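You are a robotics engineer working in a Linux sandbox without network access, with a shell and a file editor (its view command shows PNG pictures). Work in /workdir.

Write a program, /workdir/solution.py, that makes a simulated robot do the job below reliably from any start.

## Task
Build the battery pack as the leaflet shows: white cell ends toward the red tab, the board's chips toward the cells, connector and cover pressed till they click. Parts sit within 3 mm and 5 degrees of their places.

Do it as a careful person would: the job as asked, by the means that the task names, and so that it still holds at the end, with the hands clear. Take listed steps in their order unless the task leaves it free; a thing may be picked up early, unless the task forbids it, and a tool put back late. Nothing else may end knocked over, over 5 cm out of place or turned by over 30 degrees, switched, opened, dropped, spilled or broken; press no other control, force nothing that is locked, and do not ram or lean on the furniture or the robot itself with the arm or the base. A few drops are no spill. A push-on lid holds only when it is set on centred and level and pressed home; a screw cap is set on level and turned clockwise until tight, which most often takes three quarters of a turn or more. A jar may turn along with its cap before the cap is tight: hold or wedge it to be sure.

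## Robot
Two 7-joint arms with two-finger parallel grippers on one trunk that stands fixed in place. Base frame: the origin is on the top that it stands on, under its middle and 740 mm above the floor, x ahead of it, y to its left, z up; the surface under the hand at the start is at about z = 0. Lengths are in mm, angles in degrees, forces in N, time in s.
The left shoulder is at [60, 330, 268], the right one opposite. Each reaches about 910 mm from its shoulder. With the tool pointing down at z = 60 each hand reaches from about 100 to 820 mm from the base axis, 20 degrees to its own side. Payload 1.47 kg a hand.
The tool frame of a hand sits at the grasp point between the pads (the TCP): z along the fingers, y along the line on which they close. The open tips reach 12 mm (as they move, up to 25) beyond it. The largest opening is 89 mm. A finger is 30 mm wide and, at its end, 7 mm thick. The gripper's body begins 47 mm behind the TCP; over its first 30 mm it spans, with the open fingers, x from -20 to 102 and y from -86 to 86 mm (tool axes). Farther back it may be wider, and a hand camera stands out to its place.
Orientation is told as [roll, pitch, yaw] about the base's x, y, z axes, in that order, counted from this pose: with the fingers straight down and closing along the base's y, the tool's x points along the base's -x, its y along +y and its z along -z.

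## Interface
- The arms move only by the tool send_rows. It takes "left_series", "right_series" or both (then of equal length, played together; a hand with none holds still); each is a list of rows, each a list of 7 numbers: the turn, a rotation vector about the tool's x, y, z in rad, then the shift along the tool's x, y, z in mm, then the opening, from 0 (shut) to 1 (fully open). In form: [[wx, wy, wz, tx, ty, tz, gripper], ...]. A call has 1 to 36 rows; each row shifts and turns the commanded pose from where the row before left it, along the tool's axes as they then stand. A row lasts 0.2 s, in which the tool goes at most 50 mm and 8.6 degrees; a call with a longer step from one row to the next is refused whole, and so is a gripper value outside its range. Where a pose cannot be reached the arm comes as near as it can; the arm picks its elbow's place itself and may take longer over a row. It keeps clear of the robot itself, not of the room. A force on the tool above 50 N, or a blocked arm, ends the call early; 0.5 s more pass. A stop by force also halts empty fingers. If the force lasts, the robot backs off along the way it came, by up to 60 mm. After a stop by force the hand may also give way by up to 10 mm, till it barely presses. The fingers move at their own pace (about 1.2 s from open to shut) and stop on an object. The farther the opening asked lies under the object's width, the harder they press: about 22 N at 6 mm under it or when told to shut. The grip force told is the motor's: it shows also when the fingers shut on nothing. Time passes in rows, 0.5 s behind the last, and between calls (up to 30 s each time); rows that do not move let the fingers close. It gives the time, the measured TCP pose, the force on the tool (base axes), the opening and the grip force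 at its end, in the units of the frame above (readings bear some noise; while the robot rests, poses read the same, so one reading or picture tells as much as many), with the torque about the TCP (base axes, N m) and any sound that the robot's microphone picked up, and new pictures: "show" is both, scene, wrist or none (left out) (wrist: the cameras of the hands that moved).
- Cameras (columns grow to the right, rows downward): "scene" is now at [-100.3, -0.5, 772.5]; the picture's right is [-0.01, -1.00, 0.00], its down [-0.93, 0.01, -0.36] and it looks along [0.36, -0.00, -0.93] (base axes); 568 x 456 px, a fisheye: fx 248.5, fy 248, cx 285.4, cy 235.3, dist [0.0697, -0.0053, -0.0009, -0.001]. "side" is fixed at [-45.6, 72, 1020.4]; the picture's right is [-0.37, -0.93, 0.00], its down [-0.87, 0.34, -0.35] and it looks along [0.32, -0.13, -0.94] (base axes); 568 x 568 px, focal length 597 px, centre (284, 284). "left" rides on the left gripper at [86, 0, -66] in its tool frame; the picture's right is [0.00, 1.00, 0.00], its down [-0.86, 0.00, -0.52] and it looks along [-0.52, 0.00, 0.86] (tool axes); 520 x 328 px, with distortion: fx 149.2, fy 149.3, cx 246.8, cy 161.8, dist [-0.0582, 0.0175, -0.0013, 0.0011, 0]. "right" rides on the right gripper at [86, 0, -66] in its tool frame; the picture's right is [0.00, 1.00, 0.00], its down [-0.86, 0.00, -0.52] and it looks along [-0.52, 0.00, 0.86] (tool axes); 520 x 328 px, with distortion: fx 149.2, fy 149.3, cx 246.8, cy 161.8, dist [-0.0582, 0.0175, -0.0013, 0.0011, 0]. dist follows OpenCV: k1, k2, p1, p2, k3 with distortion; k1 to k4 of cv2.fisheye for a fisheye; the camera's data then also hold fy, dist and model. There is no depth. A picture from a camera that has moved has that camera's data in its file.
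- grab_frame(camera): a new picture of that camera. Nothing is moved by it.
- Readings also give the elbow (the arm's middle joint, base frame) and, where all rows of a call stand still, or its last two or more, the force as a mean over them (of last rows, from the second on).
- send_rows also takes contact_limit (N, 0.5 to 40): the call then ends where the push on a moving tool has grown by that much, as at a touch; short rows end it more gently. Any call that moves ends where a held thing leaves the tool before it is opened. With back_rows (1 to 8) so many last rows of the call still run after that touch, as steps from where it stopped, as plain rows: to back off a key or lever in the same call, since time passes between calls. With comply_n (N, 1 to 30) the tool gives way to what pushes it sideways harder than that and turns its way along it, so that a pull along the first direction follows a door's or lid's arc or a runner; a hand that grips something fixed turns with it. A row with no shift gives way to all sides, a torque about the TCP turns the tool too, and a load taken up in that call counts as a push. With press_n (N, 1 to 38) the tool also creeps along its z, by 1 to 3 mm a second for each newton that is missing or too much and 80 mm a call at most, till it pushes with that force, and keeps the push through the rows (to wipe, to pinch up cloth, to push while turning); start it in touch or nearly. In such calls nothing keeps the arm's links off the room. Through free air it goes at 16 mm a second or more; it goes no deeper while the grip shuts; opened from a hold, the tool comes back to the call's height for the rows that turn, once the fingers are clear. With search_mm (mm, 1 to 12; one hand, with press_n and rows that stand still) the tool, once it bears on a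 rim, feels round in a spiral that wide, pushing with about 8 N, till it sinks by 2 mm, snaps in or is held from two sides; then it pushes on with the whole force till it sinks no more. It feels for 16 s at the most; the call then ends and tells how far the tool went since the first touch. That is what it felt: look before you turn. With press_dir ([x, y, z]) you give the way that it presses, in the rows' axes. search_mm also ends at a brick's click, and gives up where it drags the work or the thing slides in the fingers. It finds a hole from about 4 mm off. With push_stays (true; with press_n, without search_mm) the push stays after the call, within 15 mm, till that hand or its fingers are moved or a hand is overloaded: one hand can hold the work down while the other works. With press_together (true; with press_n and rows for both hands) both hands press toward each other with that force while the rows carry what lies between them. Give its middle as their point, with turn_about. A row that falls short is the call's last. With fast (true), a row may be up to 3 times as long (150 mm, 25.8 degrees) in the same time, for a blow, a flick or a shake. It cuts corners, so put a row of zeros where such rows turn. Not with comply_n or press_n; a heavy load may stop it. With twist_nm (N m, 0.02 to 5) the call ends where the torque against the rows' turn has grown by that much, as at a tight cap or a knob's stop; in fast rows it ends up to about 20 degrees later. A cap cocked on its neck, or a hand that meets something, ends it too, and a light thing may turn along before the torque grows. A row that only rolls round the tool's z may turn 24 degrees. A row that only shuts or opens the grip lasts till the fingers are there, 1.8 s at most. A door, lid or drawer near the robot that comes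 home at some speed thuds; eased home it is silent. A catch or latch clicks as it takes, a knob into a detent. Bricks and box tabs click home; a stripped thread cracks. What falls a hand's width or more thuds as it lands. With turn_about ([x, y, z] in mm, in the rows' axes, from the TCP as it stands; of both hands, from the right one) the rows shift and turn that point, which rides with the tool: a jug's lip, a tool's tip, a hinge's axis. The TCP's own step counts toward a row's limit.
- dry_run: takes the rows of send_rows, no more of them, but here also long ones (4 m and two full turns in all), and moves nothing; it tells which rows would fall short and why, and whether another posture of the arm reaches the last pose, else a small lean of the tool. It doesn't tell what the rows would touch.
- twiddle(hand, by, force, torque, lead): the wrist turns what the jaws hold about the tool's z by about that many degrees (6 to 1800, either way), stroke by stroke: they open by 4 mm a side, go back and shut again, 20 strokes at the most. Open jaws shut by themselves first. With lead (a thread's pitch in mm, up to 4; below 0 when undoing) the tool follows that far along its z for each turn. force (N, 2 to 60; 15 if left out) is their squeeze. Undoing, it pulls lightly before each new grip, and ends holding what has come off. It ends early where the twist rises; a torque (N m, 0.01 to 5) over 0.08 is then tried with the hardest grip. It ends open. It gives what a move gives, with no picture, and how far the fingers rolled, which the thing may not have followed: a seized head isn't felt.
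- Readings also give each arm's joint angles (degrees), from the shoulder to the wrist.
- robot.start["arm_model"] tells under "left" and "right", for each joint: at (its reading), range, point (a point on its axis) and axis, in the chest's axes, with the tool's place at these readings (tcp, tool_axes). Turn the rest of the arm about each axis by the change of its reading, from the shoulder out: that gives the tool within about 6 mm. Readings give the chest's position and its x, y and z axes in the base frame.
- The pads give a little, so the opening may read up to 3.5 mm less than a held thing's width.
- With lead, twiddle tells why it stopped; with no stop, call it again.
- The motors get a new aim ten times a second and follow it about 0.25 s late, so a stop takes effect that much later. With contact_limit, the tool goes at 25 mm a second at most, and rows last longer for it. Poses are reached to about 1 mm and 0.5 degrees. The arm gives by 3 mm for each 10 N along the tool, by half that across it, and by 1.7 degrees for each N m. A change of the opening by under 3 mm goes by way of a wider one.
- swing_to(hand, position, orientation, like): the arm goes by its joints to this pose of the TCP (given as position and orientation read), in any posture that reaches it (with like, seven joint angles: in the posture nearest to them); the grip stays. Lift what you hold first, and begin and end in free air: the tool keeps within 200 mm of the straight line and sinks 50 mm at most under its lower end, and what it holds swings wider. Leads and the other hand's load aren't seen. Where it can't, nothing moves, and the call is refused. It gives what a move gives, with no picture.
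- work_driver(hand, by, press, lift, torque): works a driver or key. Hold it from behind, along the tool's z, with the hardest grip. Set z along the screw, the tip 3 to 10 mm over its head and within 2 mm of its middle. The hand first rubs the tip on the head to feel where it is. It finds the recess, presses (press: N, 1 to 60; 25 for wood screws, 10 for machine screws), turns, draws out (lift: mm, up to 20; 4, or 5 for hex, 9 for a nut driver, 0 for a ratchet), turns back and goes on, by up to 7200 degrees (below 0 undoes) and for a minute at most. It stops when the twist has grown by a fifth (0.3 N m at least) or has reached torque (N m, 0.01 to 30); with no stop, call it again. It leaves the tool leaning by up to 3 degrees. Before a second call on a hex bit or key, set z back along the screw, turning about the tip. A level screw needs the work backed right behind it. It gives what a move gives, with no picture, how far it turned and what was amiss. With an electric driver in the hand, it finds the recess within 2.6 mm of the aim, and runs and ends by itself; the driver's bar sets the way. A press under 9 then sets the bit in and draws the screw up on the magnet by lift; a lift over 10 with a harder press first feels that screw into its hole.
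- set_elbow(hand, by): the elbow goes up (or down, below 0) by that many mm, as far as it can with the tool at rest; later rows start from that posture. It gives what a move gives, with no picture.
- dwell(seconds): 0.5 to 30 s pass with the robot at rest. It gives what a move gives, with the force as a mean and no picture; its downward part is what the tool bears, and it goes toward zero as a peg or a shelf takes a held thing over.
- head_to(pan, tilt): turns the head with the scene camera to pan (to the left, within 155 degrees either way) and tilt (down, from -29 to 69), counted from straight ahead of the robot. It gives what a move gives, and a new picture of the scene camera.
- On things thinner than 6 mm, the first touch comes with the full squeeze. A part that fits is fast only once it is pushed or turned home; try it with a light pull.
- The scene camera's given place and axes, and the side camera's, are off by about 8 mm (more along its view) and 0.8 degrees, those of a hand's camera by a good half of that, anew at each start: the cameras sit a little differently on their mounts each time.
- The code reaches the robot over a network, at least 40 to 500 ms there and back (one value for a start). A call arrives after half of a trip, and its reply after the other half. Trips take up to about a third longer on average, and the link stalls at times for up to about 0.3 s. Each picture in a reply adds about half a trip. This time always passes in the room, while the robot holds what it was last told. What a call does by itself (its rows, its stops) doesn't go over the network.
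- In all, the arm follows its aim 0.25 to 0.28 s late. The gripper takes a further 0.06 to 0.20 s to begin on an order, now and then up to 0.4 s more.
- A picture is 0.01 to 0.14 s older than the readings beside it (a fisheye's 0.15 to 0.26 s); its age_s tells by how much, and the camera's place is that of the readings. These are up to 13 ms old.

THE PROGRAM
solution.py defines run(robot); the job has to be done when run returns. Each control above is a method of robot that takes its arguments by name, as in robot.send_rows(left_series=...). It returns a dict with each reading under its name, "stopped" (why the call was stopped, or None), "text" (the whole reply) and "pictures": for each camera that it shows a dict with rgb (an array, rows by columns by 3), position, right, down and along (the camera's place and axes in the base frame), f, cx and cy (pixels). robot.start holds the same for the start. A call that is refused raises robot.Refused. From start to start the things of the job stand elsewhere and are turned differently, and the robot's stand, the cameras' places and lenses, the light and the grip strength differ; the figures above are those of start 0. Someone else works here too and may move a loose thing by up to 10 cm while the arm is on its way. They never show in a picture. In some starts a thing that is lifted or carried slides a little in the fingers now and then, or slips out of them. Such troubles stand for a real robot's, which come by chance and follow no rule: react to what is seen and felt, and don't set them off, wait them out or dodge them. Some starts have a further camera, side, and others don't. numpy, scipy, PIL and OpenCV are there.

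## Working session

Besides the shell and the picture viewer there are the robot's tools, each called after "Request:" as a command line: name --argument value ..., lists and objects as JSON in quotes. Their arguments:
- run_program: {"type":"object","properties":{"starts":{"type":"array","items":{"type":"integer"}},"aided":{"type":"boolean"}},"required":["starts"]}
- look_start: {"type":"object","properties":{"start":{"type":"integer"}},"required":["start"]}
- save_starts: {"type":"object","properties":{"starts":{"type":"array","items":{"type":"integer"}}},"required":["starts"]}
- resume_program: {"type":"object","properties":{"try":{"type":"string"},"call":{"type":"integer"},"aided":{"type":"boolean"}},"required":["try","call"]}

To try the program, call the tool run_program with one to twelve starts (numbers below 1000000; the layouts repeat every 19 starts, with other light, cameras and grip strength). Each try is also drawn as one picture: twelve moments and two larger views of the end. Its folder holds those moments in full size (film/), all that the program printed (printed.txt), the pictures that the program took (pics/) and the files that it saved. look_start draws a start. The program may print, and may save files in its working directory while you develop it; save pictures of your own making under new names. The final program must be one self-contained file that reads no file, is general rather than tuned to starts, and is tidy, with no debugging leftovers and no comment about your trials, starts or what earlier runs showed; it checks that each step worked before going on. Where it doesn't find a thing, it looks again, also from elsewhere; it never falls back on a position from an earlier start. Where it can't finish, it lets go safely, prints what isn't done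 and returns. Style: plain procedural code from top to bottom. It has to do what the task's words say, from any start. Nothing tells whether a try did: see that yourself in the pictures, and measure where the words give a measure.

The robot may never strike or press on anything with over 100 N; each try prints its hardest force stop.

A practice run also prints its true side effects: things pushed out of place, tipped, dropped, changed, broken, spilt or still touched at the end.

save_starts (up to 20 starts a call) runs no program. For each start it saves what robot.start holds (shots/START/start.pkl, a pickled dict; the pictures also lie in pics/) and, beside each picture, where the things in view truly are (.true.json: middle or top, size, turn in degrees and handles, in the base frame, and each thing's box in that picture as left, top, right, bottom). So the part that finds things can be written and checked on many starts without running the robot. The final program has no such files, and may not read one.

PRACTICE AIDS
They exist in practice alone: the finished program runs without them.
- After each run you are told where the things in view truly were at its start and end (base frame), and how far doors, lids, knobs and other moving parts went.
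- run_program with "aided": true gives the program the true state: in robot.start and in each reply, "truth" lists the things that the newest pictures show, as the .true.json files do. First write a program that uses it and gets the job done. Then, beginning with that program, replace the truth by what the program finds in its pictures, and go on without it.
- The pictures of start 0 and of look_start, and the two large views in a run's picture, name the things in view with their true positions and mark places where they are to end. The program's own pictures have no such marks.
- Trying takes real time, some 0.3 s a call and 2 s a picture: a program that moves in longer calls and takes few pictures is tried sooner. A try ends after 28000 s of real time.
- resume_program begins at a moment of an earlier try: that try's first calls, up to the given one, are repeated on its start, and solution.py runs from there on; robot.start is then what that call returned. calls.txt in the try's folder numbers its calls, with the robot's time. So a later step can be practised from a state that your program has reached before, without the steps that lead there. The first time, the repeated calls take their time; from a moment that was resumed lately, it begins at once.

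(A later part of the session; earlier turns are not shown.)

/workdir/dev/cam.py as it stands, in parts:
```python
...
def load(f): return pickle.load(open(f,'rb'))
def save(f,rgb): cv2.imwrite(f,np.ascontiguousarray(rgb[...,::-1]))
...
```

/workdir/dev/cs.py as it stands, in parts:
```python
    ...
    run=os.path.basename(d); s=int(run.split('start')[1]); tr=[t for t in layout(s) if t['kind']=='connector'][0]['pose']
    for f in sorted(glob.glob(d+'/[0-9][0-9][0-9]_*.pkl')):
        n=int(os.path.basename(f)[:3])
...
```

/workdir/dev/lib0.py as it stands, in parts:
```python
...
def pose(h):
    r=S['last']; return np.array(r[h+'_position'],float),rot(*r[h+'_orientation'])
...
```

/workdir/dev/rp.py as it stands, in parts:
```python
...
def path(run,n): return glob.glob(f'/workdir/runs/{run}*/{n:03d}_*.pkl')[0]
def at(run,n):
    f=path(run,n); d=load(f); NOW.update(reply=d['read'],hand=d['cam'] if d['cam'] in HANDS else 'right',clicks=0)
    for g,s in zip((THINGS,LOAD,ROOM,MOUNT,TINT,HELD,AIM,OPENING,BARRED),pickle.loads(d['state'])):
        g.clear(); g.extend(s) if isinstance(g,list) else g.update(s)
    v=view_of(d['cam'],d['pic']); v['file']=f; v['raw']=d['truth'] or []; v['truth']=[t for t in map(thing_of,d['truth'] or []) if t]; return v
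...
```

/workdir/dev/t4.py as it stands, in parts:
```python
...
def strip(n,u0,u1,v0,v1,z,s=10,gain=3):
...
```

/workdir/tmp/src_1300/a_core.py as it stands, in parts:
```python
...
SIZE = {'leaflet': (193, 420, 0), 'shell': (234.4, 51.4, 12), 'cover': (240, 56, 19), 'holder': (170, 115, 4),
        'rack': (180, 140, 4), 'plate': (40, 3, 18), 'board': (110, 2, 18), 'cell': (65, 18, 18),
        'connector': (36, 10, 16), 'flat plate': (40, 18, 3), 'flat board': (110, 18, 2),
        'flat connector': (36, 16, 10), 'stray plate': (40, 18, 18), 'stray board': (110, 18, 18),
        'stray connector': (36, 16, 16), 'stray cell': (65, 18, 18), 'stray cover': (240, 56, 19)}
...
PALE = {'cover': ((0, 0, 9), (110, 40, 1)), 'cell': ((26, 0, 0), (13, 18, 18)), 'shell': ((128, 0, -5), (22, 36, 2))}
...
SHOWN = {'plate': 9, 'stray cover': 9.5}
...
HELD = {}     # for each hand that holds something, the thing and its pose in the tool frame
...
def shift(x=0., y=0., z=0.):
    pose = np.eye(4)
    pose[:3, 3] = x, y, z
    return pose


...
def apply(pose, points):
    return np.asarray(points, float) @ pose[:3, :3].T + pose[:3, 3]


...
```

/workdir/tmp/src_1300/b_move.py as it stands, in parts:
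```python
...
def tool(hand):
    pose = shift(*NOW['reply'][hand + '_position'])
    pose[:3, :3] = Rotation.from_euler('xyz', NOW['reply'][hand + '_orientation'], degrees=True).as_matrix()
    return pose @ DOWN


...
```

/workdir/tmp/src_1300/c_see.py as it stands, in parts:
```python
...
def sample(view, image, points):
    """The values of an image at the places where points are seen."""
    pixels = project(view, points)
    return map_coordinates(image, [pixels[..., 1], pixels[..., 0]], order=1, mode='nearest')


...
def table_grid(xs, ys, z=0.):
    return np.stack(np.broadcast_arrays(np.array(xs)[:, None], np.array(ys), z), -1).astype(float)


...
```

```bash
cd /workdir/dev; for f in z_dev.py z_res.py z_slip.py z_stop.py z_truth.py mkres.py lint.py rp.py; do echo "=== $f"; cat $f; done; ls /workdir/runs | wc -l
```

```text
=== z_dev.py


# ---------------------------------------------------------------- development only
import pickle, time
np.set_printoptions(linewidth=200, precision=1, suppress=True)
LOG = open('log.txt', 'w')
def log(*a):
    print('%6.1f' % NOW['reply']['t'], *a, file=LOG, flush=True)
COUNT=[0]
_view_of=view_of
def view_of(camera,picture):
    COUNT[0]+=1; r=NOW['reply']
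    pickle.dump({'pic':picture,'truth':r.get('truth'),'read':{k:v for k,v in r.items() if k not in('pictures','text','truth')},'cam':camera,'held':{h:(v[0]['kind'],v[1]) for h,v in HELD.items()},
      'state':pickle.dumps(([{k:v for k,v in t.items() if k not in('views','origin')} for t in THINGS],LOAD,ROOM,MOUNT,TINT,{h:({k:v for k,v in t.items() if k not in('views','origin')},p) for h,(t,p) in HELD.items()},AIM,OPENING,BARRED))},open('%03d_%s.pkl'%(COUNT[0],camera),'wb'))
    return _view_of(camera,picture)
_call=call
def call(control,**a):
    try: r=_call(control,**a)
    except NOW['robot'].Refused as e:
        log('REFUSED',control,str(e)[:150],np.array(a.get('like',0)),posture_of(a.get('hand','left'))); raise
    if control=='swing_to':
        d=np.abs(posture_of(a['hand'])-a['like']).max()
        if d>3 or r['stopped']: log('  swing off',d,np.array(a['like']),posture_of(a['hand']),r['stopped'])
    elif r['stopped'] and 'contact_limit' not in a: log('  STOP',r['stopped'])
    if r.get('heard'): log('  heard',r['heard'])
    return r
_move=move
def move(hand,pose,**k):
    q=posture_of(hand); d=apart(AIM[hand],pose); ok=_move(hand,pose,**k); e=apart(tool(hand),pose)
    if (e>3 and not NOW['reply']['stopped'] and 'press_n' not in k) or np.abs(posture_of(hand)-q).max()>8+d/3: log('  move err %.1f d %.0f'%(e,d),q,posture_of(hand))
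    return ok
_travel=travel
def travel(hand,goal):
    try: _travel(hand,goal)
    except Setback:
        log('  no travel',hand,posture_of(hand),goal,gaps_of(hand,[posture_of(hand),goal],OPENING[hand],HELD.get(hand),posture_of(OTHER[hand])).ravel()); raise
class Setback(Exception):
    def __init__(s,m): super().__init__(m); log('SETBACK',m,'#%d'%COUNT[0])
def pp(P): return '(%.1f %.1f %.1f|%.1f)'%(*P[:3,3],heading(P[:3,0]))
_fit=fit
def fit(views,thing,reaches,with_mount=False):
    b=thing['pose']; r=_fit(views,thing,reaches,with_mount)
    log('    fit #%d'%COUNT[0],thing['kind'],pp(thing['pose']),'d',pp(inverse(b)@thing['pose']),(np.array(r[0])*100).astype(int),'%.0f'%r[1]); return r
def wrap_log(name,show):
    f=globals()[name]
    def g(*a,**k):
        r=f(*a,**k); log(name,show(r,*a,**k)); return r
    globals()[name]=g
def pre_log(name,show):
    f=globals()[name]
    def g(*a,**k):
        log(name,show(*a,**k)); return f(*a,**k)
    globals()[name]=g
wrap_log('press',lambda r,h,f:'%g N -> z %.1f F %s M %s'%(f,r,NOW['reply'][h+'_wrist_force'],(np.array(NOW['reply'][h+'_moment'])@tool(h)[:3,:3]).round(2).tolist()))
wrap_log('press_home',lambda r,h,s,c:'%s %.1f %s %d'%(s[0],*r))
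wrap_log('lower',lambda r,h,p,l:'z %.1f of %.1f %s'%(tool(h)[2,3],p[2,3],bool(NOW['reply']['stopped'])))
wrap_log('search',lambda r,k:str({x:missing(x) for x in k if missing(x)})+' '+' '.join(t['kind'][:2]+'(%.0f,%.0f)'%tuple(t['pose'][:2,3]) for t in THINGS if t['kind'] in k))
wrap_log('measure_table',lambda r,v:str({k:int(x) for k,x in ROOM.items()}))
pre_log('pick',lambda w,u:'%s %s cost %.1f grip %.1f %s %s'%(w['thing']['kind'],w['hand'],w['cost'],w['grip']['cost'],pp(w['thing']['pose']),w['above']))
pre_log('set_down',lambda h,s,o:pp(s[1]))
wrap_log('fill',lambda r,s:'DONE %d %s'%(len(LOAD['shell']),s[0]))

wrap_log('settle',lambda r,c:'%s %s'%(pp(c),r))
wrap_log('inspect',lambda r,k,p,o:'%s %s -> %s'%(k,pp(p),[(t['kind'],pp(t['pose']),t.get('upright')) for t in THINGS[-1:] if r]))
pre_log('shove',lambda k,p:k+pp(p))
wrap_log('lift_off',lambda r,k,p:'%s %s %s'%(k,pp(p),r))
wrap_log('strays',lambda r,v,k,p,l:'#%d '%COUNT[0]+' '.join(pp(p) for p in r))
wrap_log('marks_on',lambda r,v,p,l:'%.3f'%r)
wrap_log('meeting',lambda r,g,h,k:'%s %s %s'%(g,*r[0]))
pre_log('reach_down',lambda w:'%s %s'%(w['thing']['kind'],pp(w['thing']['pose'])))
pre_log('retrieve',lambda s:s[0]+' '+pp(LOST[s[0]]['pose']))
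=== z_res.py

import base64
def restore(robot):
    NOW.update(robot=robot, reply=robot.start, hand='left', clicks=0)
    for g,s in zip((THINGS,LOAD,ROOM,MOUNT,TINT,HELD,AIM,OPENING,BARRED),pickle.loads(base64.b64decode(b'gASV2g0AAAAAAAAoXZQofZQojARraW5klIwHbGVhZmxldJSMBHBvc2WUjBZudW1weS5fY29yZS5tdWx0aWFycmF5lIwMX3JlY29uc3RydWN0lJOUjAVudW1weZSMB25kYXJyYXmUk5RLAIWUQwFilIeUUpQoSwFLBEsEhpRoCIwFZHR5cGWUk5SMAmY4lImIh5RSlChLA4wBPJROTk5K/////0r/////SwB0lGKJQ4DjyEr/KP/vPynhJuI/U40/AAAAAAAAAADSaOztTct9QCvhJuI/U42/5chK/yj/7z8AAAAAAAAAADcP67jVn0zAAAAAAAAAAAAAAAAAAAAAAAAAAAAAAPA/AAAAAAAAAAAAAAAAAAAAAAAAAAAAAAAAAAAAAAAAAAAAAAAAAADwP5R0lGKMBXJvdWdolIl1fZQoaAKMBXNoZWxslGgEaAdoCksAhZRoDIeUUpQoSwFLBEsEhpRoFIlDgM43oKAPPbQ/tNVEKlzm7z8AAAAAAAAAAJGbVIbnK3NAs9VEKlzm77/PN6CgDz20PwAAAAAAAAAA3LXBzCK+7r8AAAAAAAAAAAAAAAAAAAAAAAAAAAAA8D8AAAAAAAAYQAAAAAAAAAAAAAAAAAAAAAAAAAAAAAAAAAAAAAAAAPA/lHSUYmgZiXV9lChoAowFY292ZXKUaARoB2gKSwCFlGgMh5RSlChLAUsESwSGlGgUiUOAW4HL4FK7sb+HYWZSU+zvvwAAAAAAAAAArLnI8qchekCEYWZSU+zvP16By+BSu7G/AAAAAAAAAAD88IRMV/IlQAAAAAAAAAAAAAAAAAAAAAAAAAAAAADwPwAAAAAAACNAAAAAAAAAAAAAAAAAAAAAAAAAAAAAAAAAAAAAAAAA8D+UdJRiaBmJdX2UKGgCjAZob2xkZXKUaARoB2gKSwCFlGgMh5RSlChLAUsESwSGlGgUiUOAQzZbF8Pk1L8UbUdYKT/uPwAAAAAAAAAAJqIG/1kBdUASbUdYKT/uv0Q2WxfD5NS/AAAAAAAAAAArqNPQEdRywAAAAAAAAAAAAAAAAAAAAAAAAAAAAADwPwAAAAAAAABAAAAAAAAAAAAAAAAAAAAAAAAAAAAAAAAAAAAAAAAA8D+UdJRiaBmJdX2UKGgCjARyYWNrlGgEaAdoCksAhZRoDIeUUpQoSwFLBEsEhpRoFIlDgNZH1iCINyy/sjiP8///778AAAAAAAAAAEpsE+6p+XNAsDiP8///7z+gR9YgiDcsvwAAAAAAAAAAWd1qsRXTb0AAAAAAAAAAAAAAAAAAAAAAAAAAAAAA8D8AAAAAAAAAQAAAAAAAAAAAAAAAAAAAAAAAAAAAAAAAAAAAAAAAAPA/lHSUYmgZiXV9lChoAowEY2VsbJRoBGgHaApLAIWUaAyHlFKUKEsBSwRLBIaUaBSJQ4CM/FoiR+bvP3zlTnJXRbQ/AAAAAAAAAADccyczmC1pQHzlTnJXRbS/jPxaIkfm7z8AAAAAAAAAABE9F9ej7VLAAAAAAAAAAAAAAAAAAAAAAAAAAAAAAPA/AAAAAAAAIkAAAAAAAAAAAAAAAAAAAAAAAAAAAAAAAAAAAAAAAADwP5R0lGJoGYl1fZQoaAKMCWNvbm5lY3RvcpRoBGgHaApLAIWUaAyHlFKUKEsBSwRLBIaUaBSJQ4A5atRqTRPgv4v9fABNq+u/AAAAAAAAAADdqXakD+BpQIr9fABNq+s/N2rUak0T4L8AAAAAAAAAAOXAiG6CRW7AAAAAAAAAAAAAAAAAAAAAAAAAAAAAAPA/AAAAAAAAIEAAAAAAAAAAAAAAAAAAAAAAAAAAAAAAAAAAAAAAAADwP5R0lGJoGYl1fZQoaAJoO2gEaAdoCksAhZRoDIeUUpQoSwFLBEsEhpRoFIlDgKQfUePGpOk/4KfOFUMk4z8AAAAAAAAAALsLVNButltA4KfOFUMk47+iH1HjxqTpPwAAAAAAAAAANY8Smk2uUUAAAAAAAAAAAAAAAAAAAAAAAAAAAAAA8D8AAAAAAAAiQAAAAAAAAAAAAAAAAAAAAAAAAAAAAAAAAAAAAAAAAPA/lHSUYmgZiXV9lChoAmg7aARoB2gKSwCFlGgMh5RSlChLAUsESwSGlGgUiUOAm31EATCYyD9o2ZMQW2fvvwAAAAAAAAAAp96gt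/MgaUBp2ZMQW2fvP5p9RAEwmMg/AAAAAAAAAAD22WFah/1qQAAAAAAAAAAAAAAAAAAAAAAAAAAAAADwPwAAAAAAACJAAAAAAAAAAAAAAAAAAAAAAAAAAAAAAAAAAAAAAAAA8D+UdJRiaBmJdX2UKGgCaDtoBGgHaApLAIWUaAyHlFKUKEsBSwRLBIaUaBSJQ4C0quoSNzu3vwFdlwwz3u8/AAAAAAAAAAD5o4H9aNp4QABdlwwz3u+/tarqEjc7t78AAAAAAAAAAHQ3V8gpcnhAAAAAAAAAAAAAAAAAAAAAAAAAAAAAAPA/AAAAAAAAIkAAAAAAAAAAAAAAAAAAAAAAAAAAAAAAAAAAAAAAAADwP5R0lGJoGYl1fZQoaAJoO2gEaAdoCksAhZRoDIeUUpQoSwFLBEsEhpRoFIlDgIA2G6rWf+o/wAjk7TXw4T8AAAAAAAAAAJHgIfTadn9AwAjk7TXw4b+BNhuq1n/qPwAAAAAAAAAAUhCQiKLXdUAAAAAAAAAAAAAAAAAAAAAAAAAAAAAA8D8AAAAAAAAiQAAAAAAAAAAAAAAAAAAAAAAAAAAAAAAAAAAAAAAAAPA/lHSUYmgZiXV9lChoAmg7aARoB2gKSwCFlGgMh5RSlChLAUsESwSGlGgUiUOAjv3cmkbG0b8dbfs/ur3uPwAAAAAAAAAATpa9ZJJ8e0Aebfs/ur3uv4393JpGxtG/AAAAAAAAAADz1Bx/4SJqQAAAAAAAAAAAAAAAAAAAAAAAAAAAAADwPwAAAAAAACJAAAAAAAAAAAAAAAAAAAAAAAAAAAAAAAAAAAAAAAAA8D+UdJRiaBmJdWV9lChoK12UKIwFcGxhdGWUSsT///9K5////0sLh5RLWoeUaG9K7P///0rn////SwuHlEtah5Rob0sUSuf///9LC4eUS1qHlGhvSzxK5////0sLh5RLWoeUjAVib2FyZJRLAEsoSwuHlEsAh5RlaBtdlHV9lCiMBGJhY2uUaAWMBnNjYWxhcpSTlGgRjAJpOJSJiIeUUpQoSwNoFU5OTkr/////Sv////9LAHSUYkMIoP////////+UhpRSlIwFZnJvbnSUaH9ogkMInAIAAAAAAACUhpRSlIwFcmlnaHSUaH9ogkMIqP3///////+UhpRSlIwEbGVmdJRof2iCQwhQAgAAAAAAAJSGlFKUdX2UKIwFc2NlbmWUaAdoCksAhZRoDIeUUpQoSwFLBEsEhpRoFIlDgP///////+8/sy35XX0D8ruTqXC19GXcOwAAAAAAAIC8AEXCjQr28bv////////vP2DMI610bV+8AAAAAAAAAAAAUPhO2NnyOwC9enXuC4s8AAAAAAAA8D8AAAAAAAAAAAAAAAAAAAAAAAAAAAAAAAAAAAAAAAAAAAAAAAAAAPA/lHSUYmiLaAdoCksAhZRoDIeUUpQoSwFLBEsEhpRoFIlDgOliGJ8QDms/W0LiDvVS67++Xa81pqfgv4P4tnlB/lVAxzxLl3v/7z/LiL426LFmvxBxJZeXTYY/ACya6cQR2j+0T3gkQP+Fv5mNuLisp+C/oOExz3BS6z+iOA1KOyNQwAAAAAAAAAAAAAAAAAAAAAAAAAAAAAAAAAAAAAAAAPA/lHSUYmiPaAdoCksAhZRoDIeUUpQoSwFLBEsEhpRoFIlDgOpWoXSrInE/xfKtkxBP679WJScZ+q3gv0ClOw5XM1dAvtgxpeL/7z+5POHUHop1P3eYgEhYIkO/AGghwM5o7b9XnGM+ZYlqP+bFqqzlreC/lcliqSVP6z9KcfwsKwtSwAAAAAAAAAAAAAAAAAAAAAAAAAAAAAAAAAAAAAAAAPA/lHSUYnV9lCholGgHaApLAIWUaAyHlFKUKEsBSwOFlGgRjAJmNJSJiIeUUpQoSwNoFU5OTkr/////Sv////9LAHSUYolDDKJDqj4x5Cc9BpaZQJR0lGJoi2gHaApLAIWUaAyHlFKUKEsBSwOFlGiuiUMMetm2PnfKbD3s5JdAlHSUYmiPaAdoCksAhZRoDIeUUpQoSwFLA4WUaK6JQwyE6ME+VjVwPYOfmkCUdJRidX2UfZQoaItoB2gKSwCFlGgMh5RSlChLAUsESwSGlGgUiUOA2rAcyUFk4z8GbSPNhHTpv2hApfy3nnk8BpHfhnkxdkAGbSPNhHTpv9qwHMlBZOO/AAAAAAAAAAAAAAAAAKB0wPSPwtADDW+8EgtJa0lhdDwAAAAAAADwvwiSU21CK39AAAAAAAAAAAAAAAAAAAAAAAAAAAAAAAAAAAAAAAAA8D+UdJRiaI9oB2gKSwCFlGgMh5RSlChLAUsESwSGlGgUiUOAt9VEKlzm77/cN6CgDz20v0xEzephl+W8UqgLoKb5dUDVN6CgDz20v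7fVRCpc5u8/bAw/I9476Txw5bBGVcYEQGvfnBe77OM8ywF7NRIL6zwAAAAAAADwv4T/////f1NAAAAAAAAAAAAAAAAAAAAAAAAAAAAAAAAAAAAAAAAA8D+UdJRidX2UKGiLR0BWIAAAAAAAaI9HQFYgAAAAAAB1XZR0lC4='))):
        g.clear(); g.extend(s) if isinstance(g,list) else g.update(s)
=== z_slip.py

# ---- simulated slips (development only): PLAN maps the number of parts built in to a slip
SAID=[]; RNG=np.random.default_rng(SEED)
def truth_log(kind):
    T=[o for o in NOW['reply'].get('truth') or [] if o['name']==NAMES[kind]]
    homes=[apply(t['pose'],p[1]) for f in('holder','shell') for t in of_kind(f) for p in LOAD[f]]
    for o in T:
        if min([math.dist(o['centre'],h) for h in homes],default=99)>4 and (kind!='cell' or min([math.dist(o['centre'],t['pose'][:3,3]) for t in of_kind('cell')],default=99)>8):
            m=(kind,o['centre'],'yaw',o['yaw'],'tilt',o.get('tilt'),o['foot_top_z'])
            if m not in SAID: log('    TRUE #%d'%COUNT[0],*m); SAID.append(m)
def slip(hand):
    w=width(hand); g=min(1,(w+RNG.uniform(5,9))/89); d=RNG.normal(0,JOLT,2); a=math.radians(RNG.choice((-1,1))*SPIN)
    call('send_rows',**{hand+'_series':[[a,0,0,0,0,0,0],[a,0,0,0,0,0,0],[0,0,0,*d,0,g],[0,0,0,*d,0,g],[0,0,0,*-d,0,g],[0,0,0,*-d,0,g],[-a,0,0,0,0,0,g],[-a,0,0,0,0,0,g]]}); call('send_rows',**{hand+'_series':[[0]*7]})
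    log('SLIP',HELD[hand][0]['kind'],pp(tool(hand))); NOW['slipped']=part_of(HELD[hand][0])
def due(hand,how):
    n=len(LOAD['shell'])
    if hand in HELD and HELD[hand][0]['kind']==SEATS[n][0] and PLAN.get(n,'x')[0]==how: return PLAN.pop(n)
_rise=rise
def rise(hand,height):
    d=due(hand,'r')
    if d: _rise(hand,AIM[hand][2,3]+d[1]); slip(hand)
    _rise(hand,height)
_swing=swing
def swing(hand,start,goal):
    d=due(hand,'s') if np.abs(goal-start).max()>20 else None
    if d:
        mid=start+(goal-start)*d[1]; _swing(hand,start,mid); slip(hand); return False
    return _swing(hand,start,goal)
_line_up=line_up
def line_up(hand,pose):
    d=due(hand,'l')
    if d:
        S=the('shell')['pose']; move(hand,shift(*S[:3,:3]@(*d[1][:2],0))@AIM[hand]@turn('z',d[1][2])); slip(hand); check_held(hand)
    _line_up(hand,pose)
_look=look
def look(hand):
    v=_look(hand)
    if NOW.get('slipped') and not HELD: truth_log(NOW['slipped'])
    return v
_fill=fill
def fill(seat):
    _fill(seat); NOW['slipped']=None
=== z_stop.py

_fill2=fill
def fill(seat):
    if len(LOAD['shell'])>=5: raise Failure('test ends')
    _fill2(seat)
=== z_truth.py

# ---- experiment helpers (aided)
NAMES={'plate':'contact plate','board':'protection board','connector':'connector block','cell':'battery cell','cover':'battery cover'}
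def true_near(kind,point,reply=None):
    T=[o for o in (reply or NOW['reply']).get('truth') or [] if o['name']==NAMES[kind]]
    return sorted(T,key=lambda o:math.dist(o['centre'][:2],point[:2]))
def tshow(o): return str({k:v for k,v in o.items() if k not in('name','box','boxes','box_px')})[:230]
def let_drop(hand,velocity,spin=0):
    """open the fingers while the hand moves"""
    thing,pose=HELD.pop(hand); v=np.array(velocity)*.2@AIM[hand][:3,:3]; w=width(hand)
    rows=[[math.radians(spin)*.2,0,0,*v,g] for g in (0,(w+8)/89,(w+8)/89,(w+8)/89,(w+8)/89)]
    call('send_rows',**{hand+'_series':rows}); AIM[hand]=tool(hand); OPENING[hand]=w+8
    return thing
def snaps(hand,point,distances=(280,170)):
    for d in distances:
        q=lookout(hand,point[:2],d)
        if q is not None:
            with contextlib.suppress(Setback): travel(hand,q); look(hand)
=== mkres.py
"""mkres.py run n -> z_res.py restoring the state at picture n; prints the call number"""
import sys,glob,base64,pickle; from cam import load
d=load(glob.glob(f'/workdir/runs/{sys.argv[1]}/{int(sys.argv[2]):03d}_*.pkl')[0]); t=d['read']['t']
open('z_res.py','w').write('''
import base64
def restore(robot):
    NOW.update(robot=robot, reply=robot.start, hand=%r, clicks=0)
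    for g,s in zip((THINGS,LOAD,ROOM,MOUNT,TINT,HELD,AIM,OPENING,BARRED),pickle.loads(base64.b64decode(%r))):
        g.clear(); g.extend(s) if isinstance(g,list) else g.update(s)
'''%(d['cam'],base64.b64encode(d['state'])))
print([l.split()[0] for l in open(f'/workdir/runs/{sys.argv[1]}/calls.txt') if abs(float(l.split()[1])-t)<.11],t)
=== lint.py
"""poor man's lint of the final file"""
import ast,sys,re,builtins
src=open('/workdir/solution.py').read(); T=ast.parse(src)
for i,l in enumerate(src.split('\n'),1):
    if len(l)>120 or l!=l.rstrip(): print('line',i,len(l),l.strip()[:60])
loads={n.id for n in ast.walk(T) if isinstance(n,ast.Name) and isinstance(n.ctx,ast.Load)}
top=set(dir(builtins))
for n in T.body:
    names=[n.name] if isinstance(n,(ast.FunctionDef,ast.ClassDef)) else [(a.asname or a.name) for a in n.names] if isinstance(n,(ast.Import,ast.ImportFrom)) else [m.id for m in ast.walk(n) if isinstance(m,ast.Name) and isinstance(m.ctx,ast.Store)]
    top|=set(names)
    for x in names:
        if x not in loads and x!='run': print('unused',x)
funcs={n.name for n in T.body if isinstance(n,ast.FunctionDef)}
for f in T.body:
    if isinstance(f,ast.FunctionDef):
        st={m.id for m in ast.walk(f) if isinstance(m,ast.Name) and isinstance(m.ctx,ast.Store)}|{a.arg for a in ast.walk(f) if isinstance(a,ast.arg)}|{m.name for m in ast.walk(f) if isinstance(m,(ast.FunctionDef,ast.ExceptHandler)) and m is not f}
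        ld={m.id for m in ast.walk(f) if isinstance(m,ast.Name) and isinstance(m.ctx,ast.Load)}
        if st-ld-{'_',None}: print(f.name,'unused',st-ld-{'_',None})
        if ld-st-top: print(f.name,'UNDEFINED',ld-st-top)
        if st&funcs: print(f.name,'shadows',st&funcs)
        inner={id(r) for g in ast.walk(f) if isinstance(g,ast.FunctionDef) and g is not f for r in ast.walk(g)}
        R=[r for r in ast.walk(f) if isinstance(r,ast.Return) and id(r) not in inner]
        val=[r for r in R if r.value is not None]
        if val and (len(val)<len(R) or not isinstance(f.body[-1],(ast.Return,ast.Raise))): print(f.name,'mixed returns')
        if not ast.get_docstring(f) and len(f.body)>3: print(f.name,'no doc')
=== rp.py
"""replay helpers: restore the program's state at a logged picture"""
import sys,glob,re,time,os,pickle; sys.path.insert(0,'/workdir/dev')
from cam import load,save
from layouts import truth as truth0
D='/workdir/dev/'
exec(compile(''.join(open(f).read() for f in sorted(glob.glob(D+'src/*.py'))),'sol','exec'),globals())
np.set_printoptions(linewidth=200,precision=1,suppress=True)
KIND={'battery shell':'shell','battery cell':'cell','battery cover':'cover','connector block':'connector','contact plate':'plate','protection board':'board','slotted plate holder':'holder','ribbed cell holder':'rack'}
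def thing_of(o):
    k=KIND.get(o['name'])
    if not k: return None
    P=level(*o['centre'],o['yaw'])
    if k=='shell': P=P@shift(-8.5,-11.2,0)
    if k=='plate' and o['size'][0]<o['size'][1]: P=P@turn('z',90)
    if k in('holder','rack'): P=at_height(P,2)
    return {'kind':k,'pose':P}
def pp(P): return '(%.1f %.1f %.1f|%.1f)'%(*P[:3,3],heading(P[:3,0]))
def path(run,n): return glob.glob(f'/workdir/runs/{run}*/{n:03d}_*.pkl')[0]
def at(run,n):
    f=path(run,n); d=load(f); NOW.update(reply=d['read'],hand=d['cam'] if d['cam'] in HANDS else 'right',clicks=0)
    for g,s in zip((THINGS,LOAD,ROOM,MOUNT,TINT,HELD,AIM,OPENING,BARRED),pickle.loads(d['state'])):
        g.clear(); g.extend(s) if isinstance(g,list) else g.update(s)
    v=view_of(d['cam'],d['pic']); v['file']=f; v['raw']=d['truth'] or []; v['truth']=[t for t in map(thing_of,d['truth'] or []) if t]; return v
def layout(s): return [t for t in map(thing_of,truth0(s%19)) if t]
COL={'table':(90,130,200),'green':(0,220,0),'red':(255,0,0),'navy':(0,0,255),'pale':(255,255,200),'dark':(0,0,0)}
def layer_image(v): return np.clip(sum(v['layers'][k][...,None]*np.array(c) for k,c in COL.items()),0,255).astype(np.uint8)
def sheet(ims,nc,name='a'):
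    ims=list(ims); h=max(i.shape[0] for i in ims); w=max(i.shape[1] for i in ims)
    ims=[np.pad(i,((0,h-i.shape[0]),(0,w-i.shape[1]),(0,0))) for i in ims]
    while len(ims)%nc: ims.append(ims[0]*0)
    save(f'/workdir/tmp/{name}.png',np.vstack([np.hstack(ims[k:k+nc]) for k in range(0,len(ims),nc)]).astype(np.uint8))
def wire(im,v,pose,size,s,col):
    C=box_corners(pose,size)
    for a,b in itertools.combinations(range(8),2):
        if bin(a^b).count('1')==1:
            L=np.linspace(C[a],C[b],12)
            if apply(inverse(v['pose']),L)[:,2].min()>5: cv2.polylines(im,[((project(v,L)+.5)*s*8-4).astype(np.int32)],False,col,1,cv2.LINE_AA,3)
def draw(v,things=None,s=1,around=None,r=60,col=(255,255,0),layers=False):
    im=cv2.resize(layer_image(v) if layers else v['rgb'].astype(np.uint8),None,fx=s,fy=s,interpolation=cv2.INTER_CUBIC)
    for t in THINGS if things is None else things:
        for p,z in boxes_of(t): wire(im,v,p,z,s,col)
    if around is not None:
        x,y=(project(v,np.array(around,float))*s).astype(int); R=int(r*s); im=np.pad(im,((3*R,3*R),(3*R,3*R),(0,0)))[y+2*R:y+4*R,x+2*R:x+4*R].copy()
    cv2.putText(im,re.sub(r'.*start|\.pkl','',v['file']),(5,15),0,.5,(255,0,255),1); return im
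STARTS=tuple(int(re.search(r"\d+",os.path.basename(f))[0]) for f in sorted(glob.glob("/workdir/tmp/mount*.pkl")))
def files(s,tag='*',run='012'): return sorted(glob.glob(f'/workdir/runs/{run}_start{s}/[0-9][0-9][0-9]_{tag}.pkl'))
def old_world(s):
    THINGS.clear(); MOUNT.clear(); TINT.clear(); HELD.clear(); LOAD.update(holder=list(SLOTS),shell=[]); OPENING.update(left=88,right=88)
    ROOM.update(right=-560,left=560,back=-50,front=700); MOUNT.update(load(f'/workdir/tmp/mount{s}.pkl')[0])
def old(f):
    d=load(f); NOW['reply']=d['read']; HELD.clear()
    for h,(k,P) in d['held'].items(): HELD[h]=({'kind':k},P)
    v=view_of(d['cam'],d['pic']); v['truth']=[t for t in map(thing_of,d['truth']) if t]; v['file']=f; return v
def leaflet_of(s):
    o=[o for T in [truth0(s%19)]+[load(f)['truth'] for f in files(s)[:8]] for o in T if o['name']=='leaflet'][0]; return level(*o['centre'][:2],0,wrap(o['yaw']+90+90)%180-90)@shift(-96,0,0)
def marks(im,v,t,s,reach=1):
    P,N=edge_marks(v,t,reach,screens(t['kind'])); W=apply(t['pose'],P); e=np.sum(apply(inverse(v['pose']),W)*N,1)
    for p,x in zip(project(v,W),e): cv2.circle(im,tuple(((p+.5)*s).astype(int)),1,(255,0,255) if np.isnan(x) else (255,255,0) if abs(x)<.8 else (255,0,0),-1)
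    return im
128
```

```bash
cd /workdir/dev; cat > cv1.py <<'E'
from rp import *
import json
from PIL import Image
def offset_of(view, T, pose):
    along = np.arange(-90, 100, 0.25)
    top = apply(pose, (0, 0, 9.5))
    light = np.log(sample(view, view['rgb'].mean(-1), apply(T, table_grid(top[0]+along, (-13.5, 0, 13.5), top[2]))).max(1) + 8)
    light -= np.mean(np.percentile(light, (5, 95)))
    away = np.abs(along - along[:, None])
    sc=((away < LAB) * 2. - (away < 120)) @ np.clip(light,-.3,.3)
    return along[np.argmax(sc)], light, sc.max()
LAB=50
rows=[];prof=[]
for d in sorted(glob.glob('/workdir/runs/0[34]*')):
    fs=sorted(glob.glob(d+'/[0-9][0-9][0-9]_*.pkl'))[-6:]
    for f in fs:
        D=load(f)
        if 'state' in D and any(k=='cover' for k,_ in D['held'].values()):
            v=at(os.path.basename(d),int(os.path.basename(f)[:3])); h=D['cam']
            o,l,s=offset_of(v,tool(h),HELD[h][1]); al=np.arange(-90,100,.25)
            near=al[(l>0)&(al<80)].max(); far=al[(l>0)&(al>-70)].min()
            print(f[14:],o,'near',near,'far',far,'sc %.0f'%s,'contrast %.2f'%(l.max()-l.min()),HELD[h][1][:3,3]); prof.append(l)
im=np.clip(128+np.array(prof)*120,0,255).astype(np.uint8); Image.fromarray(np.repeat(im,8,0)).save('/workdir/tmp/a.png')
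E
python3 cv1.py
```

```text
032_start110/106_right.pkl -5.25 near 55.75 far -56.25 sc 175 contrast 1.19 [ 0.2  0.  18.7]
032_start110/107_right.pkl 6.0 near 55.75 far -54.5 sc 190 contrast 1.74 [ 0.2  0.  18.7]
037_start210/098_left.pkl -4.5 near 55.75 far -55.0 sc 178 contrast 1.62 [ 0.5  0.  18.4]
037_start210/099_left.pkl -5.5 near 55.25 far -56.25 sc 197 contrast 1.66 [ 0.5  0.  18.4]
037_start211/088_left.pkl 0.25 near 55.5 far -55.25 sc 199 contrast 1.69 [-1.2  0.  17.9]
037_start211/089_left.pkl -5.25 near 55.5 far -55.75 sc 173 contrast 1.48 [-1.2  0.  17.9]
037_start212/084_right.pkl 6.0 near 55.75 far -54.0 sc 172 contrast 1.49 [-0.7  0.  18.1]
037_start212/085_right.pkl 5.75 near 55.75 far -55.25 sc 171 contrast 1.35 [-0.7  0.  18.1]
037_start213/079_right.pkl 7.25 near 57.25 far -49.0 sc 175 contrast 1.53 [ 0.6  0.  19.3]
037_start213/080_right.pkl 0.5 near 57.0 far -50.5 sc 166 contrast 1.30 [ 0.6  0.  19.3]
037_start214/081_right.pkl 6.0 near 55.75 far -55.5 sc 182 contrast 1.64 [ 0.   0.  18.5]
037_start214/082_right.pkl 6.0 near 55.75 far -55.75 sc 162 contrast 1.64 [ 0.   0.  18.5]
037_start215/092_left.pkl 3.25 near 57.75 far -48.75 sc 210 contrast 1.63 [-0.4  0.  18.7]
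037_start215/093_left.pkl 1.0 near 58.0 far -49.75 sc 170 contrast 1.54 [-0.4  0.  18.7]
037_start216/085_left.pkl 5.75 near 55.5 far -55.5 sc 184 contrast 1.62 [-0.  0. 18.]
037_start216/086_left.pkl -6.0 near 55.25 far -56.0 sc 167 contrast 1.45 [-0.  0. 18.]
037_start217/101_left.pkl 5.75 near 55.75 far -54.75 sc 183 contrast 1.64 [ 0.5  0.  18.5]
037_start217/102_left.pkl -4.75 near 77.75 far -56.0 sc 163 contrast 1.45 [ 0.5  0.  18.5]
037_start218/121_right.pkl 5.75 near 55.75 far -55.25 sc 172 contrast 1.50 [-1.   0.  18.6]
037_start218/122_right.pkl 5.5 near 55.5 far -55.0 sc 175 contrast 1.37 [-1.   0.  18.6]
037_start225/079_left.pkl -6.5 near 55.0 far -57.0 sc 178 contrast 1.61 [-0.1  0.  19. ]
037_start225/080_left.pkl -7.0 near 55.0 far -57.5 sc 197 contrast 1.68 [-0.1  0.  19. ]
037_start226/082_right.pkl 6.25 near 56.0 far -54.0 sc 163 contrast 1.64 [ 0.6  0.  17.8]
037_start226/083_right.pkl 6.0 near 56.0 far -54.25 sc 163 contrast 1.55 [ 0.6  0.  17.8]
041_start236/079_left.pkl 5.75 near 55.75 far -56.0 sc 180 contrast 1.69 [-0.9  0.  18.8]
041_start236/080_left.pkl -6.0 near 79.75 far -56.25 sc 151 contrast 1.64 [-0.9  0.  18.8]
041_start237/089_right.pkl 5.75 near 55.75 far -55.75 sc 168 contrast 1.46 [-0.8  0.  18.9]
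041_start237/090_right.pkl 5.75 near 55.75 far -56.0 sc 176 contrast 1.32 [-0.8  0.  18.9]
041_start238/100_right.pkl -4.25 near 56.0 far -55.25 sc 155 contrast 1.25 [-2.3  0.  17.8]
041_start238/101_right.pkl 6.25 near 56.25 far -53.25 sc 186 contrast 1.76 [-2.3  0.  17.8]
041_start239/096_left.pkl -4.5 near 55.5 far -55.5 sc 191 contrast 1.60 [ 0.1  0.  18. ]
041_start239/097_left.pkl -5.0 near 55.5 far -55.75 sc 171 contrast 1.46 [ 0.1  0.  18. ]
041_start240/096_right.pkl 4.5 near 54.5 far -55.25 sc 198 contrast 1.56 [ 0.8  0.  18.3]
041_start240/097_right.pkl -5.5 near 54.25 far -56.25 sc 162 contrast 1.43 [ 0.8  0.  18.3]
041_start241/112_right.pkl -4.75 near 55.5 far -56.25 sc 192 contrast 1.39 [-1.7  0.  19.1]
041_start241/113_right.pkl -6.25 near 55.5 far -57.0 sc 178 contrast 1.32 [-1.7  0.  19.1]
041_start242/082_left.pkl -3.75 near 55.5 far -55.0 sc 197 contrast 1.76 [ 0.4  0.  18.5]
041_start242/083_left.pkl -5.25 near 55.5 far -55.5 sc 164 contrast 1.54 [ 0.4  0.  18.5]
041_start243/082_left.pkl 5.5 near 55.25 far -54.5 sc 173 contrast 1.69 [ 0.4  0.  18.3]
041_start243/083_left.pkl -5.25 near 55.25 far -56.25 sc 180 contrast 1.40 [ 0.4  0.  18.3]
041_start244/084_left.pkl -5.5 near 56.0 far -56.0 sc 190 contrast 1.49 [ 0.5  0.  18.9]
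041_start244/085_left.pkl -3.75 near 56.75 far -55.25 sc 158 contrast 1.67 [ 0.5  0.  18.9]
041_start245/080_right.pkl -5.25 near 54.75 far -56.0 sc 171 contrast 1.40 [ 0.3  0.  18.1]
041_start245/081_right.pkl -4.0 near 55.0 far -55.0 sc 182 contrast 1.20 [ 0.3  0.  18.1]
```

```bash
cd /workdir/dev; cat ../runs/044_start248/pics/500_left.json; echo; cat > cv1.py <<'E'
from rp import *
import json
from PIL import Image
def offset_of(view, T, pose):
    along = np.arange(-90, 100, 0.5)
    x, _, z = pose[:3, 3]
    points = apply(T, table_grid(x + along, (-13.5, 0, 13.5), z - SHOWN['stray cover']))
    light = np.log(sample(view, view['rgb'].mean(-1), points).max(1) + 8)
    away = np.abs(along - along[:, None])
    pattern = 2. * (away < PALE['cover'][1][0] / 2) - (away < SIZE['cover'][0] / 2)
    sc = pattern @ np.tanh(4 * (light - np.percentile(light, (5, 95)).mean()))
    return along[np.argmax(sc)], light, sc
prof=[]; O=[]
for d in sorted(glob.glob('/workdir/runs/0[234]*')):
    fs=sorted(glob.glob(d+'/[0-9][0-9][0-9]_*.pkl'))[-6:]
    for f in fs:
        D=load(f)
        if 'state' in D and any(k=='cover' for k,_ in D['held'].values()):
            try: v=at(os.path.basename(d),int(os.path.basename(f)[:3]))
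            except Exception as e: continue
            h=D['cam']
            o,l,s=offset_of(v,tool(h),HELD[h][1]); O.append(o)
            al=np.arange(-90,100,.5)
            print(f[14:],o,'sc %.0f rival %.0f'%(s.max(),s[np.abs(al-o)>20].max()))
print(np.percentile(O,(0,5,50,95,100)))
# final batch, with the nominal mount
M=np.eye(4); M[:3,:3]=Rotation.from_matrix(np.array([[0,1,0],[-.855,0,-.518],[-.518,0,.855]]).T).as_matrix(); M[:3,3]=86,0,-66
for s in range(246,256):
    fs=sorted(glob.glob(f'/workdir/runs/044_start{s}/pics/*_[lr]*.png'))
    fs=fs[-2:] if s!=248 else [f for f in fs if f[-12:-9].strip('_').isdigit() and 499<int(os.path.basename(f)[:3])<700]+fs[-2:]
    out=[]
    for f in fs:
        J=json.load(open(f[:-3]+'json')); lens={'dist':J['dist'],'model':J.get('model'),'f':J['f'],'fy':J['fy'],'cx':J['cx'],'cy':J['cy']}
        v={'pose':M,'lens':lens,'rgb':np.array(Image.open(f).convert('RGB')).astype(np.float32)}
        o,l,sc=offset_of(v,np.eye(4),shift(z=18.5)); out.append((os.path.basename(f),o,int(sc.max())))
    print(s,out)
E
python3 cv1.py
```

```text
{"position": [252.1, -111.5, 143.3], "right": [0.1473, 0.9891, -0.0009], "down": [0.8415, -0.1248, 0.5256], "along": [0.5198, -0.0781, -0.8507], "f": 149.2, "cx": 246.8, "cy": 161.8, "fy": 149.3, "dist": [-0.0582, 0.0175, -0.0013, 0.0011, 0], "model": "radial", "age_s": 0.034}
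027_start106/425_right.pkl 1.5 sc 302 rival 163
027_start106/426_right.pkl 1.0 sc 298 rival 149
028_start100/079_right.pkl 0.5 sc 279 rival 147
028_start100/080_right.pkl 0.5 sc 266 rival 149
028_start107/098_right.pkl -0.5 sc 326 rival 211
028_start107/099_right.pkl -0.5 sc 326 rival 177
028_start109/081_left.pkl 0.0 sc 336 rival 193
028_start109/082_left.pkl -0.5 sc 283 rival 180
029_start114/080_left.pkl 1.0 sc 285 rival 146
029_start114/081_left.pkl 0.5 sc 326 rival 190
029_start127/081_right.pkl -1.0 sc 339 rival 189
029_start127/082_right.pkl -2.0 sc 324 rival 173
029_start180/080_right.pkl 0.0 sc 313 rival 171
029_start180/081_right.pkl -0.5 sc 316 rival 177
032_start110/106_right.pkl 0.5 sc 318 rival 182
032_start110/107_right.pkl 1.0 sc 327 rival 204
037_start210/098_left.pkl 0.5 sc 322 rival 180
037_start210/099_left.pkl -0.5 sc 345 rival 210
037_start211/088_left.pkl 0.5 sc 346 rival 202
037_start211/089_left.pkl 0.0 sc 315 rival 180
037_start212/084_right.pkl 1.0 sc 306 rival 176
037_start212/085_right.pkl 0.5 sc 316 rival 176
037_start213/079_right.pkl 3.5 sc 292 rival 178
037_start213/080_right.pkl 3.0 sc 295 rival 159
037_start214/081_right.pkl 1.0 sc 319 rival 200
037_start214/082_right.pkl 1.0 sc 288 rival 178
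037_start215/092_left.pkl 4.0 sc 346 rival 211
037_start215/093_left.pkl 4.0 sc 308 rival 208
037_start216/085_left.pkl 1.0 sc 329 rival 190
037_start216/086_left.pkl -0.5 sc 302 rival 175
037_start217/101_left.pkl 1.0 sc 321 rival 198
037_start217/102_left.pkl 0.5 sc 306 rival 181
037_start218/121_right.pkl 0.5 sc 314 rival 175
037_start218/122_right.pkl 0.5 sc 316 rival 176
037_start225/079_left.pkl -1.0 sc 318 rival 192
037_start225/080_left.pkl -1.5 sc 350 rival 203
037_start226/082_right.pkl 1.5 sc 290 rival 166
037_start226/083_right.pkl 1.0 sc 294 rival 173
041_start236/079_left.pkl 1.0 sc 322 rival 185
041_start236/080_left.pkl 0.5 sc 285 rival 172
041_start237/089_right.pkl 1.0 sc 305 rival 166
041_start237/090_right.pkl 0.5 sc 315 rival 176
041_start238/100_right.pkl 1.0 sc 285 rival 141
041_start238/101_right.pkl 1.5 sc 326 rival 199
041_start239/096_left.pkl 0.5 sc 336 rival 189
041_start239/097_left.pkl 0.5 sc 314 rival 191
041_start240/096_right.pkl -0.5 sc 342 rival 207
041_start240/097_right.pkl -0.5 sc 303 rival 157
041_start241/112_right.pkl 0.5 sc 338 rival 193
041_start241/113_right.pkl 0.0 sc 324 rival 182
041_start242/082_left.pkl 0.5 sc 343 rival 199
041_start242/083_left.pkl 0.5 sc 305 rival 194
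041_start243/082_left.pkl 0.5 sc 302 rival 189
041_start243/083_left.pkl 0.5 sc 332 rival 187
041_start244/084_left.pkl -0.5 sc 335 rival 193
041_start244/085_left.pkl 1.5 sc 292 rival 200
041_start245/080_right.pkl -0.5 sc 309 rival 182
041_start245/081_right.pkl 0.5 sc 328 rival 180
[-2.  -1.   0.5  3.1  4. ]
246 [('519_left.png', np.float64(6.5), 245), ('521_left.png', np.float64(5.0), 296)]
247 [('502_left.png', np.float64(-2.0), 273), ('504_left.png', np.float64(-6.5), 306)]
248 [('500_left.png', np.float64(-70.0), 266), ('502_left.png', np.float64(-69.0), 274), ('569_left.png', np.float64(-71.5), 262), ('571_left.png', np.float64(-70.0), 272), ('638_left.png', np.float64(-70.0), 265), ('641_left.png', np.float64(-68.0), 274), ('732_right.png', np.float64(-2.0), 287), ('734_right.png', np.float64(-2.0), 233)]
249 [('481_left.png', np.float64(0.0), 344), ('483_left.png', np.float64(0.0), 318)]
250 [('437_right.png', np.float64(-14.5), 235), ('439_right.png', np.float64(3.0), 224)]
251 [('444_right.png', np.float64(11.0), 254), ('446_right.png', np.float64(10.0), 272)]
252 [('500_right.png', np.float64(-6.5), 297), ('502_right.png', np.float64(-6.5), 277)]
253 [('478_left.png', np.float64(4.0), 296), ('480_left.png', np.float64(-6.5), 294)]
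254 [('482_left.png', np.float64(1.0), 345), ('484_left.png', np.float64(0.5), 308)]
255 [('445_left.png', np.float64(8.5), 322), ('447_left.png', np.float64(9.0), 295)]
```

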